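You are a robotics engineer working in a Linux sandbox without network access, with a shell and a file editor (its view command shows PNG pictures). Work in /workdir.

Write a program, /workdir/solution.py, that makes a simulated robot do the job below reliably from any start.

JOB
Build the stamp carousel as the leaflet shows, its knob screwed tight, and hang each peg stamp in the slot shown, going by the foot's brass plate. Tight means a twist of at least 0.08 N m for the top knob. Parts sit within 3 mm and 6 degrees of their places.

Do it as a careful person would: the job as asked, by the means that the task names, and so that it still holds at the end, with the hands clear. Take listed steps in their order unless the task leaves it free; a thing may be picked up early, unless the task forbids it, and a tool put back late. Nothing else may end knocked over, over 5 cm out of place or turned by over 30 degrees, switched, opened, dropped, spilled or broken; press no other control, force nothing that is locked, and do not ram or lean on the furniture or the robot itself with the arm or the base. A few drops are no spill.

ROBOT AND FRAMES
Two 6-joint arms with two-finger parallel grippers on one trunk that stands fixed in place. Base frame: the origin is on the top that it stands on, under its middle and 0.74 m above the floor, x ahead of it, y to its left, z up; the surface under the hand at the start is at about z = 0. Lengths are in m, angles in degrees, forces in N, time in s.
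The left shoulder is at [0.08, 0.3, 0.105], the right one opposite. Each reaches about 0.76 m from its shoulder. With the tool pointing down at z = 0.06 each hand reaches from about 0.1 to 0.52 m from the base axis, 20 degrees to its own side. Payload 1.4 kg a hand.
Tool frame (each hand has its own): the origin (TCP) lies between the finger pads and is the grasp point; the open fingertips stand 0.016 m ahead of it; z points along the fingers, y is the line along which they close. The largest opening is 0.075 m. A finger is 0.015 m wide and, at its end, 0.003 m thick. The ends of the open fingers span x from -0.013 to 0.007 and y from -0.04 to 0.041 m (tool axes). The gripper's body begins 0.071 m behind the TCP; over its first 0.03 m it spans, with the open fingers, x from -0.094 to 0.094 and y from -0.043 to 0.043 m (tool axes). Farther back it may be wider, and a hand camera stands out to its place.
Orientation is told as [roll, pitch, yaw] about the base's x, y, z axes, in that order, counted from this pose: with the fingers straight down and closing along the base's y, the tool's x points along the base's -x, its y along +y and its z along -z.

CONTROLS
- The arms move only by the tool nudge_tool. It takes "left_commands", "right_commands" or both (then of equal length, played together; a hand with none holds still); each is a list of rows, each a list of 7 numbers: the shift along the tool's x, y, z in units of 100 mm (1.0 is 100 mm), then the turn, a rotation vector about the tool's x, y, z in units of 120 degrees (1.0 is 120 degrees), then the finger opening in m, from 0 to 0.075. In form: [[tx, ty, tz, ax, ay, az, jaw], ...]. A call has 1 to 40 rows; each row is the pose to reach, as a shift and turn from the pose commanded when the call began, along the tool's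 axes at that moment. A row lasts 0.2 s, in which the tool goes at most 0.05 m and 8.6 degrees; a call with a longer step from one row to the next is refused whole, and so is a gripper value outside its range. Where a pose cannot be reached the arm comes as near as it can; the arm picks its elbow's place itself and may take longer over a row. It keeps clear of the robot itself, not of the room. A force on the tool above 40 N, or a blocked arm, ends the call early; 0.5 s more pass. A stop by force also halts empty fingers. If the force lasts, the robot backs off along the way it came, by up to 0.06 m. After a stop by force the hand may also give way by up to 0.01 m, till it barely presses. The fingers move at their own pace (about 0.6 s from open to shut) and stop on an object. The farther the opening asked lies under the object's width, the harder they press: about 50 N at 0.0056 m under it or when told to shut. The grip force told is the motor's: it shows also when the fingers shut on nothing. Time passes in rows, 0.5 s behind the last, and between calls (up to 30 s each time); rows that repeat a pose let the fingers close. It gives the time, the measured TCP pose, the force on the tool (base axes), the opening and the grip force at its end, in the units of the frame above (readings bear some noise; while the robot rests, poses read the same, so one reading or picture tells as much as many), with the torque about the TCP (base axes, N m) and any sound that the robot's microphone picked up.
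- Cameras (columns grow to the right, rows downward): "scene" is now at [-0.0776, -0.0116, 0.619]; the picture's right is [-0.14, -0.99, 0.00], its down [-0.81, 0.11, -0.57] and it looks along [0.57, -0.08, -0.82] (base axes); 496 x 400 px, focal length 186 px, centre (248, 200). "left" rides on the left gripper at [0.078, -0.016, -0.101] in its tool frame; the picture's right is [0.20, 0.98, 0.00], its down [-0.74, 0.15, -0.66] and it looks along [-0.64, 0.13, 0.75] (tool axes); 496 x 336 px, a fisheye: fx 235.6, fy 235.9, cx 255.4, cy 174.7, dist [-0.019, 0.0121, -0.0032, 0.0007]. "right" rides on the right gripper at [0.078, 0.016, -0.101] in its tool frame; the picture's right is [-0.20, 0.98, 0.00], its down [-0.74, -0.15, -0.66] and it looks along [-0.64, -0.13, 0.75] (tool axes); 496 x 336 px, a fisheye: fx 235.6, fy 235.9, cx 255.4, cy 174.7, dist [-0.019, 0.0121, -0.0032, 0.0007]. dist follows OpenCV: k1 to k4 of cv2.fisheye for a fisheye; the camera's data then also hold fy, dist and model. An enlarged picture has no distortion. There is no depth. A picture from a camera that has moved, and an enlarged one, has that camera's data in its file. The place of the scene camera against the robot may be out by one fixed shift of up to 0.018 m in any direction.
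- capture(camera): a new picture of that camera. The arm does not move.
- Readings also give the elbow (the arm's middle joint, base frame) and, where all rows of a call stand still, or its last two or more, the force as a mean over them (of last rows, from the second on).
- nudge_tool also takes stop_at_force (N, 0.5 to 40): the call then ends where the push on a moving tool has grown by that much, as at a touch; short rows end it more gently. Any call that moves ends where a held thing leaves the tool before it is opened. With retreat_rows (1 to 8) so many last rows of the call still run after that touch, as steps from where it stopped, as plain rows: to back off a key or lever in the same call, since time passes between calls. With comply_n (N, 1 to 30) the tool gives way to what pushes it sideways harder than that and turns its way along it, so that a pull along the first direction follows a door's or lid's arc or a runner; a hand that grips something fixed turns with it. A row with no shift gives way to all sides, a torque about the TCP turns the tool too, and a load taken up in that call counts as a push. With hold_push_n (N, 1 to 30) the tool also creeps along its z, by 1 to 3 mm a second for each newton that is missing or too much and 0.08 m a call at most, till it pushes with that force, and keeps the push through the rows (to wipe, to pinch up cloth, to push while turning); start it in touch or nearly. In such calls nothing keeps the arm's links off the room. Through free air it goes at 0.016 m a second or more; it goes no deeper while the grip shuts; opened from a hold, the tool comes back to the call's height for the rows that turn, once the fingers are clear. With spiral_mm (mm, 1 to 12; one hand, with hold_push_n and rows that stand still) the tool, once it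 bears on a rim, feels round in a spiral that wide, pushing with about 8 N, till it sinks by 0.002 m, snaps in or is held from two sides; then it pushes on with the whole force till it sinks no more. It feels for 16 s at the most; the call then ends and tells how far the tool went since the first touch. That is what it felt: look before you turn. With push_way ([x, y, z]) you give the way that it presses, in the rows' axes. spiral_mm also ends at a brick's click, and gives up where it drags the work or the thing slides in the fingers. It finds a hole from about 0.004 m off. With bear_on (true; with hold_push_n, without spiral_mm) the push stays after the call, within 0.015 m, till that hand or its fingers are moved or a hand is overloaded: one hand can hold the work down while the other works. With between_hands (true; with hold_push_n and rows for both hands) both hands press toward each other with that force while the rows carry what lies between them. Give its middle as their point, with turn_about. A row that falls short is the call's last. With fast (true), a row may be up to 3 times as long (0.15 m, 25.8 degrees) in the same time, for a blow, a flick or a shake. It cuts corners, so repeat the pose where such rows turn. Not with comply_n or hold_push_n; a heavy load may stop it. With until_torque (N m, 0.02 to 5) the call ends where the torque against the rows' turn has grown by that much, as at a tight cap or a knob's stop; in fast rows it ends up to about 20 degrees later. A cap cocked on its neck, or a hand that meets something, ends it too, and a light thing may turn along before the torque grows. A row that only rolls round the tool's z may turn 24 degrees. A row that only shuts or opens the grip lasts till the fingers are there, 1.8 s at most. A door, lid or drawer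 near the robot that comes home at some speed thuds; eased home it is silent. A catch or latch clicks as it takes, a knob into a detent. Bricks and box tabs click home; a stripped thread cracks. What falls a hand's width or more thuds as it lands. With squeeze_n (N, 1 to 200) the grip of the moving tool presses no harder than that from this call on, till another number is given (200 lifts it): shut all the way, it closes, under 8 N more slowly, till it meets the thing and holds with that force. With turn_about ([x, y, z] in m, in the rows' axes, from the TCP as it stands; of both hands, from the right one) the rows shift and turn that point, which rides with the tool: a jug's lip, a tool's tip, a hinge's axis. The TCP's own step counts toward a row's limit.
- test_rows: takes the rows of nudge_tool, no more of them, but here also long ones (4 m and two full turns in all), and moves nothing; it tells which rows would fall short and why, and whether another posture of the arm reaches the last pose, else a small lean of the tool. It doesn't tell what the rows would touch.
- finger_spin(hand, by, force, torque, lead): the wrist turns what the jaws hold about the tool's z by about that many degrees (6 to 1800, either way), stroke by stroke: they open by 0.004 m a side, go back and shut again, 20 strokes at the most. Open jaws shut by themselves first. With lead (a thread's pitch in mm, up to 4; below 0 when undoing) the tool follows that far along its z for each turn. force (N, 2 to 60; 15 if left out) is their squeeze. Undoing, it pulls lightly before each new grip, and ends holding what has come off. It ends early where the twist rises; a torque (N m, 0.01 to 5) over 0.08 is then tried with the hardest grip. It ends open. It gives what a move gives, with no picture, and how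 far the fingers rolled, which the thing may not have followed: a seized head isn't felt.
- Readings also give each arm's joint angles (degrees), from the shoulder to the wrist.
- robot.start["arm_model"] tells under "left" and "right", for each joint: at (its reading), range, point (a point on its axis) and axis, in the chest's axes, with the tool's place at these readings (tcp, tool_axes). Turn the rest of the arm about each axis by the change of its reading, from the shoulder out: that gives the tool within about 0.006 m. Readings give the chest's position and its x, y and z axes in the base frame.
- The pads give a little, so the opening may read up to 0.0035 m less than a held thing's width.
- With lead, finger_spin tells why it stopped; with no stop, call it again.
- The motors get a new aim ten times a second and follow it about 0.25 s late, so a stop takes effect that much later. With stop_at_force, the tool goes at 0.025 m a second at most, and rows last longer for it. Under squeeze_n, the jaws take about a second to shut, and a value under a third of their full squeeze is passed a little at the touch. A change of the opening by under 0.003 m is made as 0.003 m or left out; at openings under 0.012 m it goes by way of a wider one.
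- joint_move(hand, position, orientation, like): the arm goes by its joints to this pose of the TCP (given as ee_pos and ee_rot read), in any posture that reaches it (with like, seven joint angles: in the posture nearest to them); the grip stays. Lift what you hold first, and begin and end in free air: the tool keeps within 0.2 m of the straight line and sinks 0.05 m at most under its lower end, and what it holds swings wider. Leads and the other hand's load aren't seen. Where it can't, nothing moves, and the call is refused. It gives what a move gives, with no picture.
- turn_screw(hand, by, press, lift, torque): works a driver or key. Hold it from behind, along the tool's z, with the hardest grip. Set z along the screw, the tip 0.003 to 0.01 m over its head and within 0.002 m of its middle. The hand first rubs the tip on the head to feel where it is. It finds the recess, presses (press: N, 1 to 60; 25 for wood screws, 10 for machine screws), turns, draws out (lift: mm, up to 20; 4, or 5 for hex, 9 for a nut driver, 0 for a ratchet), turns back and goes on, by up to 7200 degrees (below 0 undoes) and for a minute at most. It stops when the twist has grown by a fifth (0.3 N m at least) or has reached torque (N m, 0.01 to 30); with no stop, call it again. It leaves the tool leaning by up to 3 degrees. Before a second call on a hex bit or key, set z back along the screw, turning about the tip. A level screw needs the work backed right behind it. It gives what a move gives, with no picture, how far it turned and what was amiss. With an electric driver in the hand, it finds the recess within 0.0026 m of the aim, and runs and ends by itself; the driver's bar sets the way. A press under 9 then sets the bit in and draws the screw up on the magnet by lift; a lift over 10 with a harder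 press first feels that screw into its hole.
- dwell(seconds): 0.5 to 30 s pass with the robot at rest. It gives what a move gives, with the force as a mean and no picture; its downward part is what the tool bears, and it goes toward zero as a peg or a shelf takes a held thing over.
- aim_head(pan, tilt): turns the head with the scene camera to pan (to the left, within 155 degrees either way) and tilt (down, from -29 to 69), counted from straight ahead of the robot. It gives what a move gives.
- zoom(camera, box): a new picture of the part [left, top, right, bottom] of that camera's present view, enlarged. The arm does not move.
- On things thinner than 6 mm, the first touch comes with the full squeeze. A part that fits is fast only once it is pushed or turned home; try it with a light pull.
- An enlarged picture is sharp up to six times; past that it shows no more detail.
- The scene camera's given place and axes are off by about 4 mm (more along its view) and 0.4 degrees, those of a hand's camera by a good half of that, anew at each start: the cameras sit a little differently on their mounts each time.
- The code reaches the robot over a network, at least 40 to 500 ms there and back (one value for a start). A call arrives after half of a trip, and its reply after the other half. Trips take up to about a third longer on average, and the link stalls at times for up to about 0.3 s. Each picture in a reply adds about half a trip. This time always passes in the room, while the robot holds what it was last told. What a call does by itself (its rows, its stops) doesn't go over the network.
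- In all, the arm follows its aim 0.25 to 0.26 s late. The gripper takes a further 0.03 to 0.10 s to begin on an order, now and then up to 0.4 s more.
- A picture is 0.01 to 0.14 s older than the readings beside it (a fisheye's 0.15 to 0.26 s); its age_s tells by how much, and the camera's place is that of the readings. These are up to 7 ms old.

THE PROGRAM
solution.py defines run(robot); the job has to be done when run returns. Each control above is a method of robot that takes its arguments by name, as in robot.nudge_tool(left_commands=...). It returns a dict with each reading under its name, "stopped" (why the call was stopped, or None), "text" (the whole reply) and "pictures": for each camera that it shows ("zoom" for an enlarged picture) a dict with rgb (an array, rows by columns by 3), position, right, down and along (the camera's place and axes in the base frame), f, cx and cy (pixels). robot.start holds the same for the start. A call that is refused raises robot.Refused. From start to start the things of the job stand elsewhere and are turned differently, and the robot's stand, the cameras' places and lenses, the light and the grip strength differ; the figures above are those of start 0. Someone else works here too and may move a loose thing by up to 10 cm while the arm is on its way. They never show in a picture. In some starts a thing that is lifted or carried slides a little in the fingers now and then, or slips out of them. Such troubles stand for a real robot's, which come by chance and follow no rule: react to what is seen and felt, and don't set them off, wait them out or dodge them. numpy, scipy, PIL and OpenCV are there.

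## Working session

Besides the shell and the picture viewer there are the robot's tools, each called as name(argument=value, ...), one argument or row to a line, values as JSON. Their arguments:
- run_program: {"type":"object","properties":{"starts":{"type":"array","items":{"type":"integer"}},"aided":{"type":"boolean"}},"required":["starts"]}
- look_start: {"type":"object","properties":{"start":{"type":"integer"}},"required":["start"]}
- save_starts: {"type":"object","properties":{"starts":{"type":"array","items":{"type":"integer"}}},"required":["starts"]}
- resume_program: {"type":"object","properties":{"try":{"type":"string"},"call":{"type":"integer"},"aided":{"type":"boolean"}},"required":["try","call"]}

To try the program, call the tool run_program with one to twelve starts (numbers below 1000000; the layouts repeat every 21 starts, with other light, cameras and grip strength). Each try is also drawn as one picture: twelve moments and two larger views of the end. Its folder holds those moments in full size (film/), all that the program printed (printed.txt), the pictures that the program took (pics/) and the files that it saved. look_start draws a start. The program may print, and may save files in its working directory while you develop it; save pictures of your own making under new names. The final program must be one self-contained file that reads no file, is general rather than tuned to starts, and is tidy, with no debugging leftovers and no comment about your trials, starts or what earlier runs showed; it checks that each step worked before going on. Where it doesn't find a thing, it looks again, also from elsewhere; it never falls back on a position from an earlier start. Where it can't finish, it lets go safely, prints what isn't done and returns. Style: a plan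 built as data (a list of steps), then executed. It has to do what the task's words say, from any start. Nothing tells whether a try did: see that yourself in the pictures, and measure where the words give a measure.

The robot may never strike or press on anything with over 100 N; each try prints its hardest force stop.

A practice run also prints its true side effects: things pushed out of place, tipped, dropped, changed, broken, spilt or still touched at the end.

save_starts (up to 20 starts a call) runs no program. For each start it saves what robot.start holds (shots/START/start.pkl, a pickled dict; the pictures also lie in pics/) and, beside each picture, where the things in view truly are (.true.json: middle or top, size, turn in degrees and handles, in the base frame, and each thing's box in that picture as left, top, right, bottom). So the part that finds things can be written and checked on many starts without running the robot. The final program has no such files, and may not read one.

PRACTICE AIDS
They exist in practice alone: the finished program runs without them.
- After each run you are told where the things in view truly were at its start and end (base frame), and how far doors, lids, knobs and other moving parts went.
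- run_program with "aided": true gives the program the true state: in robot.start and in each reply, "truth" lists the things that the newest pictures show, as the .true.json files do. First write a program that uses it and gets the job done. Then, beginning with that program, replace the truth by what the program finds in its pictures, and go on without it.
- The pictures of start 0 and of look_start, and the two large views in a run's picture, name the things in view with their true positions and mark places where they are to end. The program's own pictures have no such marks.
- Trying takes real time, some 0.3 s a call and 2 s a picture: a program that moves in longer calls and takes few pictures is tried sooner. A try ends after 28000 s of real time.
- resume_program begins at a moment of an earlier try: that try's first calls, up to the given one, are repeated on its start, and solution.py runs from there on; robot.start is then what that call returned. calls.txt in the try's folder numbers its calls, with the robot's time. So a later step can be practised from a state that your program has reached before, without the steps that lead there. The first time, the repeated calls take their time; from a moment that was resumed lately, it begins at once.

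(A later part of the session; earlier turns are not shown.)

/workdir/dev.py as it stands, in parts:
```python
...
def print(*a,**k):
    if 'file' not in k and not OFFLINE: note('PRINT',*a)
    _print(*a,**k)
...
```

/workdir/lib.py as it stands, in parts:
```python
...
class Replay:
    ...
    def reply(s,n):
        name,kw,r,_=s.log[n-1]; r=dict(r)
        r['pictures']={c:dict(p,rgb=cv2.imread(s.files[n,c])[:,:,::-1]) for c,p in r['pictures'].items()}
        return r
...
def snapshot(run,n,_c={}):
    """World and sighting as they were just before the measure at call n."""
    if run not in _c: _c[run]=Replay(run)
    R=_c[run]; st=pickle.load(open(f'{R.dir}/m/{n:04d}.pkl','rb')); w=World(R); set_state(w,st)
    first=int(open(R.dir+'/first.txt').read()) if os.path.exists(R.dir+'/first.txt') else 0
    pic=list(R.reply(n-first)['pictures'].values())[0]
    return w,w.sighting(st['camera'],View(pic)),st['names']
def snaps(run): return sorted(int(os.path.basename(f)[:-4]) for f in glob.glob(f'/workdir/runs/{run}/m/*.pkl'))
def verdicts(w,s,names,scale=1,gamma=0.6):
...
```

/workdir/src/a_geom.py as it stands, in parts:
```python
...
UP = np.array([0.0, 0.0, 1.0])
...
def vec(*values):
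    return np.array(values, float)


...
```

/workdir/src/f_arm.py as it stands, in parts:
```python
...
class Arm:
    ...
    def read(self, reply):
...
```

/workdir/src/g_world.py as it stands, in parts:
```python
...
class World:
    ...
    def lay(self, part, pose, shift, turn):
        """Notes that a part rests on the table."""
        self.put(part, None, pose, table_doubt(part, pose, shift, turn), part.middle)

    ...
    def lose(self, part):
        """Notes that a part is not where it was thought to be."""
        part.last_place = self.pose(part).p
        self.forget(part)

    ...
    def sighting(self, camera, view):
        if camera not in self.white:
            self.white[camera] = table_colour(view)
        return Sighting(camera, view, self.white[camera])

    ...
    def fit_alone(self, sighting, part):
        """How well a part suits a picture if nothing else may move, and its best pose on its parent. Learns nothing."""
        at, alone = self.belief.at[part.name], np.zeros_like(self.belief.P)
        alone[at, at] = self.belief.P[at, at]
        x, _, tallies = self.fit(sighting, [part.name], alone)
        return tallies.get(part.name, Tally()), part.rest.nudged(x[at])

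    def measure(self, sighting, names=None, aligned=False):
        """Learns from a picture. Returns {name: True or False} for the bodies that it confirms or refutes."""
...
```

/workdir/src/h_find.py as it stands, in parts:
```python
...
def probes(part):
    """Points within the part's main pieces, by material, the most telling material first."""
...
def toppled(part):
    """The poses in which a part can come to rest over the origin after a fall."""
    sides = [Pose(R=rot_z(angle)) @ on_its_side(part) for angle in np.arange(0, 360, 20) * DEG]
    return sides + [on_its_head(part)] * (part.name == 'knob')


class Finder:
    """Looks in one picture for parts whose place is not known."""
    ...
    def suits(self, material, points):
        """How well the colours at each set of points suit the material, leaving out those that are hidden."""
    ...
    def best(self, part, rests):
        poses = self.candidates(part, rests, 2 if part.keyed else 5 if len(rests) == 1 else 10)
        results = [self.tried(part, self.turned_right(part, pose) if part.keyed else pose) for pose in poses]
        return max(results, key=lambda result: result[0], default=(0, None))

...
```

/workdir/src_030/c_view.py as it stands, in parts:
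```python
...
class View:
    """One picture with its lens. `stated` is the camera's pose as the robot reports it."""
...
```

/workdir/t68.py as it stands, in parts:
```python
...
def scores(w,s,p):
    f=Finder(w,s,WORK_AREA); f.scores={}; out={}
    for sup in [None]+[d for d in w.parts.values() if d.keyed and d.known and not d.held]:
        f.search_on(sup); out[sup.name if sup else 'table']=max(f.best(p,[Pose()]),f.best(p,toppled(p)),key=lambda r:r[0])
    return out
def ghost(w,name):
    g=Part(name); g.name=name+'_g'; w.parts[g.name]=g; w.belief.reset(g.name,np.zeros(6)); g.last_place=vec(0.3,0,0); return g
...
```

```bash
cd /workdir && cat t56.py; cat src/d_match.py; grep -n "class Tally" -A40 src/e_belief.py; grep -n "upright(" src/*.py | cut -c1-150
```

```text
from lib import *
def pano(run,n):
    R=Replay(run); first=int(open(R.dir+'/first.txt').read()) if os.path.exists(R.dir+'/first.txt') else 0
    t=[R.reply(n-first-5+i)['pictures']['zoom'] for i in range(6)]
    return View(dict(t[0],rgb=np.vstack([np.hstack([x['rgb'] for x in t[:3]]),np.hstack([x['rgb'] for x in t[3:]])])))
def load(a):
    run,n=a.split(':'); n=int(n); m=max(k for k in snaps(run) if k<=n); w,s,_=snapshot(run,m)
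    if s.camera=='scene' and m==n: s=w.sighting('scene',pano(run,n))
    w.measure(s)
    if m!=n: s=w.sighting(s.camera,View(Replay(run).reply(n)['pictures']['zoom']))
    return w,s
if __name__=='__main__':
  name=sys.argv[1]
  for a in sys.argv[2:]:
    w,s=load(a); p=w.parts[name]; w.forget(p); f=Finder(w,s,WORK_AREA); f.scores={}; out=[]
    for pose in f.candidates(p,toppled(p),10):
        w.lay(p,pose,3,10); t,q=w.fit_alone(s,p); w.forget(p)
        out.append((t.share*min(1,t.count/12),f'{(q(p.middle*UP)*1e3)[:2].round()} az{azimuth(q.axis)/DEG:.0f} share {t.share:.2f} like {t.likeness:.2f} n {t.count:.0f} '+' '.join(f'{m}:{f.suits(m,q(pts)):.2f}' for m,pts in probes(p))))
    print(a); [print('   ',o[1]) for o in sorted(out,reverse=True)[:3]]
# ---------------------------------------------------------------- colours and edges

# Colours as shares of the table's colour in the same camera.
COLOUR = dict(foot=(0.33, 0.54, 0.49), brass=(0.82, 0.64, 0.27), wood=(0.80, 0.58, 0.38), steel=(0.7, 0.7, 0.7),
              hole=(0.1, 0.1, 0.1), black=(0.22, 0.22, 0.23), finger=(0.27, 0.27, 0.27), hub=(0.22, 0.21, 0.21),
              red=(0.87, 0.26, 0.24), orange=(0.99, 0.50, 0.21), yellow=(1.0, 0.80, 0.22), green=(0.27, 0.62, 0.32),
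              teal=(0.21, 0.61, 0.60), blue=(0.25, 0.38, 0.75), purple=(0.49, 0.31, 0.68), pink=(0.98, 0.58, 0.69),
              white=(1.13, 1.10, 1.05), lit=(1.13, 1.10, 1.05), grey=(0.6, 0.6, 0.61), brown=(0.44, 0.29, 0.20), rubber=(0.56, 0.28, 0.24))
BRIGHTNESS = dict(hole=(0.0, 1.0), black=(0.0, 0.36), hub=(0.0, 0.4), finger=(0.0, 0.42), steel=(0.25, 1.6), white=(0.33, 2.0), lit=(0.85, 2.0), grey=(0.36, 0.75),
                  wood=(0.27, 1.1), brown=(0.15, 0.42), rubber=(0.12, 0.6))
GLOSSY = LARGE + ('brown', 'foot', 'brass')


def likeness(rgb, material):
    """0 to 1: how well these colours (shares of the table's) suit the material, in light or shade."""
    light = rgb.mean(-1)
    r, g, b = COLOUR[material]
    mean = (r + g + b) / 3
    low, high = BRIGHTNESS.get(material, (0.5 * mean, 1.7 * mean))
    cost = (np.maximum(low - light, 0) ** 2 + np.maximum(light - high, 0) ** 2) / 0.07 ** 2
    if material == 'hole':
        return np.exp(-0.5 * cost)
    scale = 1 / (light + 0.15)
    u, v = (rgb[..., 0] - rgb[..., 1]) * scale, (rgb[..., 2] - rgb[..., 1]) * scale
    tint = vec(r - g, b - g) / mean
    strength = norm(tint)
    if strength < 0.1:
        return np.exp(-0.5 * (cost + (u * u + v * v) / (0.16 if material == 'hub' else 0.07) ** 2))
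    along = (u * tint[0] + v * tint[1]) / strength
    across = (u * tint[1] - v * tint[0]) / strength
    due = strength * light * scale
    off = np.maximum(np.maximum((0.35 if material == 'foot' else 0.8) * due - along, along - 1.3 * due), 0)
    return np.exp(-0.5 * (cost + (off ** 2 + across ** 2) / (0.04 + 0.04 * strength) ** 2))


def contrast(a, b):
    """Difference of two colours, in which tint counts more than shading."""
    d = a - b
    grey = d.mean(-1)
    return np.sqrt(grey ** 2 + 2.5 * np.sum((d - grey[..., None]) ** 2, -1))


def edge_merit(inside, outside, material, core=None, least=0.03):
    """0 to 1: how well a pair of colours suits an edge of this material. Gloss hides the colour at a rim, but not at its `core`."""
    step = contrast(inside, outside) / (0.25 + 0.5 * (inside.mean(-1) + outside.mean(-1)))
    suits = likeness(inside, material) if core is None else np.maximum(likeness(inside, material), 0.7 * likeness(core, material))
    merit = step ** 2 / (step ** 2 + 0.08 ** 2) * (least + (1 - least) * suits)
    if material == 'hole':
        return merit * (inside.mean(-1) < outside.mean(-1))
    if material == 'white':
        return merit * np.where(inside.mean(-1) > outside.mean(-1), 1.0, 0.4)
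    return merit if material in ('steel', 'grey') else merit * (1 - 0.75 * likeness(outside, material))


def edge_candidates(image, uv, normal, material, reach, depth, keep=3):
    """Offsets along each normal at which an edge of the material may lie, and their merits."""
    steps = np.arange(-reach - 3, reach + 4)
    line = uv[:, None] + steps[:, None] * normal[:, None]
    side = 1.2 * normal[:, None, ::-1] * [1, -1]
    profile = (sample(image, line) + sample(image, line + side) + sample(image, line - side)) / 3
    slope = contrast(profile[:, 2:], profile[:, :-2])[:, 1:-1]
    left, middle, right = slope[:, :-2], slope[:, 1:-1], slope[:, 2:]
    core = sample(image, line[:, 3:-3] - (depth[:, None] * normal)[:, None]) if material in GLOSSY else None
    merit = edge_merit((profile[:, :-6] + profile[:, 1:-5]) / 2, (profile[:, 6:] + profile[:, 5:-1]) / 2, material, core,
                       0.25 if reach <= 6 else 0.03)
    strongest = cv2.dilate(slope.astype(np.float32), np.ones((1, 9), np.uint8))[:, 1:-1]
    merit *= ((middle >= left) & (middle > right)) * (middle / np.maximum(strongest, 1e-6))
    offset = steps[3:-3] + 0.5 * (right - left) / np.maximum(2 * middle - left - right, 1e-6)
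    best = np.argsort(-merit, 1)[:, :keep]
    merit = np.take_along_axis(merit, best, 1)
    return np.where(merit > 0, np.take_along_axis(offset, best, 1), 0.0), merit


54:class Tally:
55-    """How many samples of a body's outline a picture confirms, contradicts and leaves in doubt.
56-
57-    `share` is that of the samples with an edge, `likeness` that of those whose edge also has the right colour.
58-    """
59-
60-    def __init__(self, found=0.0, against=0.0, vague=0.0, coloured=0.0):
61-        self.found, self.against, self.count = found, against, found + against + vague
62-        self.share, self.likeness = found / max(self.count, 1e-9), coloured / max(self.count, 1e-9)
63-
64-
65-class Trace:
66-    """The outline samples of one body in one picture, and how they move with the unknowns."""
67-
68-    def __init__(self, view, name, pieces, camera, camera_slopes, pose, pose_slopes):
69-        self.name, self.pieces = name, pieces
70-        self.uv, self.normal, X, self.glossy = (np.concatenate([getattr(o, key)[o.free] for o in pieces]) for key in ('uv', 'normal', 'X', 'glossy'))
71-        self.material = np.concatenate([[o.piece.material] * o.free.sum() for o in pieces])
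72-        self.weight = np.concatenate([np.full(o.free.sum(), min(1.0, o.spacing / 6)) for o in pieces])
73-        scale = view.f[0] / np.linalg.norm(X, axis=1)
74-        roughness = np.concatenate([np.full(o.free.sum(), o.piece.roughness) for o in pieces])
75-        self.blur, self.depth = np.maximum(1.0, roughness * scale), np.maximum(2.5, 2.2 * MM * scale)
76-        swell = np.maximum(0.25, SWELL_DOUBT * scale)
77-        self.swellings = np.array([swell * (self.material == material) for material in set(self.material)] + [8 * swell * self.glossy]).T
78-        lens = np.stack([(view.project(X + 1e-6 * e) - self.uv) / 1e-6 for e in np.eye(3)], -1) @ camera.R.T
79-        arm = camera(X) - pose.p
80-        self.flow = np.concatenate([lens, np.cross(arm[:, None], lens)], -1)
81-        self.J = np.einsum('ni,nij->nj', self.normal, self.flow)
82-        carried = camera_slopes.copy()
83-        carried[:3] -= skew(pose.p - camera.p) @ camera_slopes[3:]
84-        self.A = pose_slopes - carried
85-
86-    def spread(self, P):
87-        """Root mean square doubt of the samples' places, in pixels."""
88-        flow = self.flow.reshape(-1, 6)
89-        return float(np.sqrt(max(np.mean(np.sum(flow @ (self.A @ P @ self.A.T) * flow, 1)), 0)))
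90-
91-    def search(self, image, reach):
92-        self.offset, self.merit, self.alien = np.zeros((len(self.uv), 3)), np.zeros((len(self.uv), 3)), np.zeros(len(self.uv), bool)
93-        inside = sample(image, self.uv - self.depth[:, None] * self.normal)
94-        for material in set(self.material):
src/a_geom.py:120:def upright(pose):
src/j_grips.py:45:        return grips if upright(pose) else [Grip(arm, part, on_its_head(part) @ grip.on_part, grip.width) for grip in grips]
src/j_grips.py:206:        return super().price(grip) if upright(self.home) else 4.0 * grip.by_ends
src/n_plan.py:122:        return choose_pick(world, part, seat if upright(world.pose(part)) else OtherHand(world, part, seat), self.arms)
```

```bash
cd /workdir && cat > t73.py <<'E'
from t56 import *
ims=[]
name=sys.argv[1]
for a in sys.argv[2:]:
    run,n=a.split(':'); n=int(n); m=max(k for k in snaps(run) if k<=n); w,s,_=snapshot(run,m); w.measure(s)
    R=Replay(run); first=int(open(R.dir+'/first.txt').read()) if os.path.exists(R.dir+'/first.txt') else 0
    if m!=n: s=w.sighting(s.camera,View(R.reply(n-first)['pictures']['zoom']))
    p=w.parts[name]; mid=w.pose(p)(p.middle*UP); w.lose(p); f=Finder(w,s,mid[:2,None]+vec(-.045,.045)); f.scores={}
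    sc,pose=f.best(p,toppled(p)); w.lay(p,pose,3,10); t,q=w.fit_alone(s,p); print(a,sc,t.share,t.likeness,t.count,[round(float(f.suits(m,q(pts))),2) for m,pts in probes(p)])
    w.lay(p,q,0.1,0.1); ims.append(verdicts(w,s,[name]))
cv2.imwrite('o.png',np.hstack(ims))
E
python3 t73.py sleeve2 032_start25:356 032_start25:374 032_start25:416
```

```text
032_start25:356 0.7942281869546705 0.8584566275745265 0.8017364935443312 71.22018306522065 [0.91]
032_start25:374 0.808225052126068 0.8289579929003408 0.8186035520580438 64.42029040379511 [0.95]
032_start25:416 0.7500000000000001 0.9341317365269461 0.7544910179640718 56.22997597583973 [0.94]
```

View /workdir/o.png

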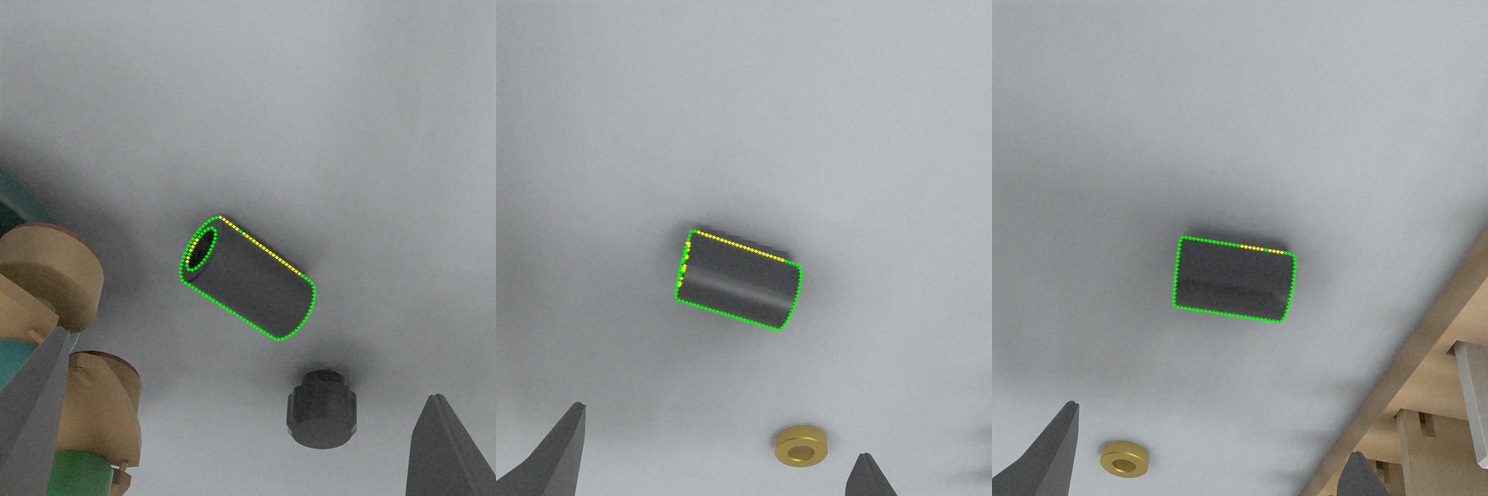

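```bash
cd /workdir && cat t68.py; sed -n 94,135p src/e_belief.py; grep -h "^find" runs/03[0-2]_start*/dev.txt runs/028_start*/dev.txt runs/025_start*/dev.txt | grep -v "foot:" | tr ' ' '\n' | grep -E "^(sleeve|knob|black|grey|white|collar)[12]?:0\.[5-7]" | cut -c1-14 | sort | uniq -c | tr '\n' ' '
```

```text
# perched finder: true case and ghosts (false positives)
from t56 import *
def scores(w,s,p):
    f=Finder(w,s,WORK_AREA); f.scores={}; out={}
    for sup in [None]+[d for d in w.parts.values() if d.keyed and d.known and not d.held]:
        f.search_on(sup); out[sup.name if sup else 'table']=max(f.best(p,[Pose()]),f.best(p,toppled(p)),key=lambda r:r[0])
    return out
def ghost(w,name):
    g=Part(name); g.name=name+'_g'; w.parts[g.name]=g; w.belief.reset(g.name,np.zeros(6)); g.last_place=vec(0.3,0,0); return g
if __name__=='__main__':
  if sys.argv[1]=='true':
    for a in sys.argv[3:]:
        w,s=load(a); t=time.time(); o=scores(w,s,w.parts[sys.argv[2]])
        print(a,s.camera,'%.1fs'%(time.time()-t),{k:(round(v[0],2),v[1] and (v[1].p*1e3).round().tolist(),v[1] and round(v[1].axis[2],1)) for k,v in o.items()})
  else:
    for a in sys.argv[2:]:
        w,s=load(a); out=[]
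        for name in ('collar1','sleeve1','knob','green','teal','yellow','orange','white','black','grey','brown'):
            o=scores(w,s,ghost(w,name)); out+=[f'{name}/{k}:{v[0]:.2f}' for k,v in o.items() if v[0]>0.5]
        print(a,s.camera,' '.join(out),flush=True)
        for material in set(self.material):
            mine = self.material == material
            self.offset[mine], self.merit[mine] = edge_candidates(image, self.uv[mine], self.normal[mine], material, reach, self.depth[mine])
            self.alien[mine] = likeness(inside[mine], material) < (0 if material == 'steel' else 0.03)
        self.alien &= ~self.glossy

    def tally(self):
        found = self.support > 0.15
        vague = np.where((self.material == 'steel') | self.glossy, 0.15, 0.5)
        coloured = found & (self.merit.max(1) > 0.3)
        return Tally(*(self.weight @ kind for kind in (found, ~found & self.alien, vague * (~found & ~self.alien), coloured)))

    def evidence(self, step, blur):
        """Information and pull on the unknowns from the edges near the outline moved by `step`."""
        miss, blur = self.offset - (self.J @ (self.A @ step))[:, None], np.maximum(self.blur, blur)
        fit = self.merit * np.exp(-0.5 * (miss / blur[:, None]) ** 2)
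        self.support = fit.max(1)
        share = fit / (fit.sum(1, keepdims=True) + 0.08)
        weight = share.sum(1)
        target = (share * self.offset).sum(1) / np.maximum(weight, 1e-9)
        weight = weight * self.weight / (0.55 * blur) ** 2
        J = np.c_[self.J, self.swellings]
        H, g = J.T @ (weight[:, None] * J), J.T @ (weight * target)
        kept = np.linalg.inv(np.eye(len(H)) + H * np.r_[MODEL_DOUBT ** 2, np.ones(len(H) - 6)])
        H, g = (kept @ H)[:6, :6], (kept @ g)[:6]
        return self.A.T @ ((H + H.T) / 2) @ self.A, self.A.T @ g


# What a single picture cannot settle about one body: its shift and turn, and a swelling of its outline.
MODEL_DOUBT, SWELL_DOUBT = np.repeat([0.12 * MM, 0.2 * DEG], 3), 0.1 * MM


def coarse_search(image, traces, P):
    """Tries the widest ways in which the outlines may be off. Gives the best step and the doubt that is left."""
    picks = [np.unique(np.linspace(0, len(t.uv) - 1, int(np.clip(t.weight.sum(), 6, 900 / max(len(traces), 6)))).astype(int)) for t in traces]
    flow = np.concatenate([t.flow[k] @ t.A for t, k in zip(traces, picks)])
    uv, normal, material = (np.concatenate([getattr(t, key)[k] for t, k in zip(traces, picks)]) for key in ('uv', 'normal', 'material'))
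    used = np.flatnonzero(np.abs(flow).sum((0, 1)) > 0)
    flow, step = flow[:, :, used], np.zeros(len(P))
    for _ in range(5):
        values, vectors = np.linalg.eigh(P[np.ix_(used, used)])
        root = vectors * np.sqrt(np.maximum(values, 0))
      1 collar1:0.50       1 collar1:0.66       1 collar1:0.68@[       1 collar2:0.50       1 collar2:0.51       2 collar2:0.52       2 collar2:0.56       1 collar2:0.67       2 collar2:0.68       1 collar2:0.71       1 collar2:0.72       2 collar2:0.74       1 collar2:0.78@[       1 grey:0.53       1 grey:0.55       1 grey:0.62       1 grey:0.65       1 knob:0.50       1 knob:0.51       2 knob:0.54       1 knob:0.55       1 knob:0.56       3 knob:0.57       2 knob:0.58       1 knob:0.59       1 knob:0.62       1 knob:0.63       1 knob:0.64       1 knob:0.65       1 knob:0.69@[506       1 knob:0.78@[489       1 sleeve1:0.76@[       9 sleeve2:0.50       5 sleeve2:0.51       7 sleeve2:0.52       8 sleeve2:0.53       7 sleeve2:0.54       8 sleeve2:0.55       2 sleeve2:0.56       4 sleeve2:0.57       3 sleeve2:0.58       2 sleeve2:0.59       4 sleeve2:0.61       1 sleeve2:0.62       1 sleeve2:0.64       1 sleeve2:0.65       1 sleeve2:0.66       1 sleeve2:0.69@[       2 sleeve2:0.74@[       1 sleeve2:0.75@[       1 sleeve2:0.79@[       1 white:0.50       2 white:0.51       1 white:0.53       1 white:0.54       3 white:0.55       1 white:0.56       1 white:0.57       1 white:0.58       1 white:0.59       1 white:0.60       3 white:0.61       1 white:0.62       1 white:0.63       3 white:0.64       2 white:0.65       1 white:0.66       1 white:0.71@[22       1 white:0.73@[31       1 white:0.76@[31       1 white:0.77@[31 
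```

```bash
cd /workdir && cat > t74.py <<'E'
# ghosts in close zooms
from t68 import *
import random
random.seed(int(sys.argv[1])); runs=[d[5:] for d in glob.glob('runs/030_start*')]
for _ in range(int(sys.argv[2])):
    run=random.choice(runs); L=[int(l.split()[0]) for l in open(f'runs/{run}/dev.txt') if ' see ' in l and ' zoom ' in l and 'scene' not in l and 'held' not in l]
    n=random.choice(L); w,s,_=snapshot(run,n); w.measure(s); out=[]
    for name in ('collar1','sleeve1','knob','white','black','grey','brown'):
        o=scores(w,s,ghost(w,name)); out+=[f'{name}/{k}:{v[0]:.2f}' for k,v in o.items() if v[0]>0.4]
    print(run,n,' '.join(out),flush=True)
E
(timeout 500 python3 t74.py 1 25 > a.txt 2>&1 &) ; timeout 500 python3 t74.py 2 25 > b.txt 2>&1; sleep 20; cat a.txt b.txt | cut -c1-200
```

```text
030_start42 459 
030_start26 221 
030_start26 379 
030_start37 406 white/swheel:0.60 brown/lwheel:0.42
030_start28 311 white/lwheel:0.65
030_start24 118 sleeve1/table:0.72 white/lwheel:0.44
030_start37 62 collar1/foot:0.57
030_start39 348 
030_start29 43 
030_start31 358 
030_start25 291 
030_start24 469 
030_start26 261 white/lwheel:0.50
030_start35 63 
030_start35 518 white/swheel:0.52
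030_start27 44 grey/table:0.43 brown/table:0.61
030_start39 549 white/table:0.46 grey/table:0.52 brown/table:0.61
030_start24 348 
030_start31 60 
030_start27 205 grey/lwheel:0.40
030_start37 412 
030_start27 205 grey/lwheel:0.40
030_start36 201 
030_start28 205 
030_start37 239 
030_start35 96 white/lwheel:0.56
030_start26 287 grey/table:0.64
030_start42 546 white/swheel:0.57
030_start25 137 
030_start29 394 
030_start29 272 knob/foot:0.73
030_start29 358 
030_start39 510 white/table:0.63 white/swheel:0.49 brown/table:0.53
030_start39 408 
030_start36 426 
030_start37 428 white/swheel:0.56 brown/lwheel:0.44 brown/swheel:0.44
030_start25 61 collar1/foot:0.52
030_start35 295 sleeve1/table:0.43 knob/table:0.48
030_start37 258 
030_start39 348 
030_start27 159 sleeve1/table:0.56 knob/table:0.45 white/lwheel:0.62 grey/lwheel:0.61
030_start27 164 
030_start24 199 
030_start35 167 
030_start36 164 
030_start42 414 
030_start27 293 knob/table:0.41
030_start27 544 sleeve1/table:0.55 white/table:0.41 white/swheel:0.69
030_start27 164 
030_start37 359 
```

```bash
cd /workdir && cp -r src src_032 && cat ed.py && cat src/a_geom.py | sed -n 95,123p && cat src/f_arm.py
```

```text
def sub(f,a,b,cnt=1):
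    f=f if '/' in f or f.endswith('.py') else __import__('glob').glob(f'/workdir/src/{f}_*.py')[0]
    s=open(f).read(); assert s.count(a)>=1,(f,a); open(f,'w').write(s.replace(a,b,cnt))
        return np.asarray(points) @ self.R.T + self.p

    def inverse(self):
        return Pose(-self.R.T @ self.p, self.R.T)

    def shifted(self, by):
        return Pose(self.p + by, self.R)

    def nudged(self, twist):
        """Shifted by twist[:3] and turned about its own origin by twist[3:], in the parent's axes."""
        return Pose(self.p + twist[:3], rot(twist[3:]) @ self.R)

    def twist_to(self, other):
        return np.r_[other.p - self.p, rotvec(other.R @ self.R.T)]

    @property
    def axis(self):
        return self.R[:, 2]


def table_grid(area, pitch):
    """Rows of points on the table within ((x from, to), (y from, to))."""
    return np.stack(np.meshgrid(*(np.arange(low, high, pitch) for low, high in area), [0.0]), -1)[:, :, 0]


def upright(pose):
    return pose.axis[2] > 0.9


# ---------------------------------------------------------------- the arms

DOWN = np.diag([-1.0, 1.0, -1.0])
WRIST_TO_TOOL = np.array([[0, 0, 1.0], [0, 1, 0], [-1, 0, 0]])
JOINT_LOW, JOINT_HIGH = vec(-148, -88, 2, -88, 2, -118) * DEG, vec(173, 118, 175, 88, 178, 118) * DEG
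UPPER_ARM, FOREARM, WRIST, TOOL = 0.264, vec(0.245, 0, 0.06), 0.074, vec(0.1664, 0, -0.044)
BACKLASH = 0.08 * DEG
PLAY = vec(0.55 * MM, 0.55 * MM, 0.55 * MM, 0.16 * DEG, 0.16 * DEG, 0.16 * DEG)
OPEN = 0.075


def tool_axes(yaw, tilt):
    """Fingers pointing down, leaning by `tilt` toward `yaw`, and closing level."""
    return rot_z(yaw) @ rot_y(-tilt) @ DOWN


def joint_margin(q):
    return -np.pi if q is None else float(min((q - JOINT_LOW).min(), (JOINT_HIGH - q).min()))


def spare_reach(q):
    """How much farther the arm could stretch."""
    return (UPPER_ARM + norm(FOREARM)) * (1 - np.cos((q[2] - np.arctan2(FOREARM[2], FOREARM[0])) / 2))


def carried(parent, rest, x=None, at=None):
    """Pose and slopes of a thing that sits at `rest` on a parent (pose, slopes), off by the unknowns x[at]."""
    pose = parent[0] @ (rest if at is None else rest.nudged(x[at]))
    slopes = parent[1].copy()
    slopes[:3] -= skew(pose.p - parent[0].p) @ slopes[3:]
    if at is not None:
        slopes[:3, at.start:at.start + 3] += parent[0].R
        slopes[3:, at.start + 3:at.stop] += parent[0].R
    return pose, slopes


class Arm:
    """An arm's kinematics, its last readings, and how its true pose differs from them."""

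    def __init__(self, name, belief, start):
        self.name, self.belief = name, belief
        self.side = 1 if name == 'left' else -1
        self.shoulder = vec(0.06, 0.3 * self.side, 0.105)
        belief.reset(name, [5 * MM, 5 * MM, 3 * MM] + list(vec(0.6, 0.8, 0.8, 1.8, 1.5, 3.0) * DEG))
        belief.reset(name + ' play', PLAY)
        belief.reset(name + ' eye', [2.2 * MM] * 3 + [0.25 * DEG] * 3)
        self.lag, self.base_angle = 0.0, 0.0
        self.read(start)
        self.command, self.droop, self.jaw = self.reading, np.zeros(6), OPEN
        self.target, self.way_back, self.mishaps, self.held_width = None, [], [], 0.0
        self.mount = self.reading.inverse() @ View(start['pictures'][name]).stated
        self.shapes = dict(palm=palm_shape(self.side), finger={s: finger_shape(s) for s in (1, -1)}, rim={s: rim_shape(s) for s in (1, -1)})

    def chain(self, q):
        """The tool's pose, and a point and the axis of each joint."""
        s = -self.side
        R = rot_z(s * q[0])
        points, axes = [self.shoulder, self.shoulder + 0.02 * R[:, 0]], [s * UP] + [R[:, 1]] * 3
        for angle, link in ((q[1], UPPER_ARM * UP), (q[2] - np.pi / 2, FOREARM), (q[3], vec(WRIST, 0, 0))):
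            R = R @ rot_y(angle)
            points.append(points[-1] + R @ link)
        axes.append(-s * R[:, 2])
        R = R @ rot_z(-s * (q[4] - np.pi / 2))
        axes.append(s * R[:, 0])
        R = R @ rot_x(s * q[5])
        return Pose(points[-1] + R @ TOOL, R @ WRIST_TO_TOOL), np.array(points + points[-1:]), np.array(axes)

    def solve(self, pose):
        """The joint angles of a tool pose, or None where it is too far."""
        s = -self.side
        M = pose.R @ WRIST_TO_TOOL.T
        wrist = pose.p - M @ TOOL - self.shoulder
        heading = azimuth(wrist)
        M = rot_z(-heading) @ M
        pitch = np.arctan2(-M[2, 0], M[0, 0])
        r, z = np.hypot(wrist[0], wrist[1]) - 0.02 - WRIST * np.cos(pitch), wrist[2] + WRIST * np.sin(pitch)
        a, b, d = UPPER_ARM, norm(FOREARM), np.hypot(r, z)
        if not 0.03 < d < a + b - 0.002:
            return None
        lean = np.arctan2(r, z) - np.arccos((a * a + d * d - b * b) / (2 * a * d))
        elbow = np.pi - np.arccos((a * a + b * b - d * d) / (2 * a * b)) + np.arctan2(FOREARM[2], FOREARM[0])
        return vec(s * heading, lean, elbow, pitch - lean - elbow + np.pi / 2,
                   np.pi / 2 - s * np.arcsin(np.clip(M[1, 0], -1, 1)), s * np.arctan2(-M[1, 2], M[1, 1]))

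    def read(self, reply):
        R = Rotation.from_euler('xyz', reply[self.name + '_ee_rot'], degrees=True).as_matrix() @ DOWN
        self.reading = Pose(reply[self.name + '_ee_pos'], R)
        self.joints = self.solve(self.reading)
        if self.joints is None:
            self.joints = np.delete(reply[self.name + '_joint angles'], 2) * DEG
        self.opening, self.force = reply[self.name + '_grip_width'], norm(reply[self.name + '_wrist_force'])
        self.pass_through(self.joints)

    def pass_through(self, q):
        """Follows the base joint's backlash."""
        if abs(q[0] - self.base_angle) > BACKLASH:
            self.lag = float(np.clip(self.lag - (q[0] - self.base_angle), -BACKLASH, BACKLASH))
            self.base_angle = q[0]

    def errors(self, x):
        own = x[self.belief.at[self.name]]
        return own[:3], own[3:] + vec(self.lag, 0, 0, 0, 0, 0), x[self.belief.at[self.name + ' play']]

    def tool(self, x):
        """The tool's true pose and its slopes."""
        shift, offsets, play = self.errors(x)
        pose, points, axes = self.chain(self.joints + offsets)
        slopes, first = np.zeros((6, len(x))), self.belief.at[self.name].start
        slopes[:3, first:first + 3] = np.eye(3)
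        slopes[:, first + 3:first + 9] = np.c_[np.cross(axes, pose.p - points), axes].T
        slopes[:, self.belief.at[self.name + ' play']] = np.eye(6)
        return pose.shifted(shift).nudged(play), slopes

    @property
    def pose(self):
        return self.tool(self.belief.x)[0]

    @property
    def aim(self):
        """The reading at which the arm should come to rest under its present command."""
        return self.command.nudged(self.droop)

    def joints_for(self, pose):
        """The joint readings at which the tool truly has this pose, or None."""
        shift, offsets, play = self.errors(self.belief.x)
        q = self.solve(pose.nudged(-play).shifted(-shift))
        return None if q is None else q - offsets

    def pose_at(self, q):
        shift, offsets, play = self.errors(self.belief.x)
        return self.chain(q + offsets)[0].shifted(shift).nudged(play)

    def bodies(self, tool, own_camera):
        """The hand as a camera sees it."""
        bodies = {f'{self.name} palm': (self.shapes['palm'][:1 if own_camera else None], *tool)}
        for s in (1, -1):
            finger = carried(tool, Pose([0, s * self.opening / 2, 0]))
            bodies[f'{self.name} finger {s}'] = (self.shapes['finger'][s], *finger)
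            if own_camera:
                bodies[f'rim {s}'] = (self.shapes['rim'][s], *finger)
        return bodies
```

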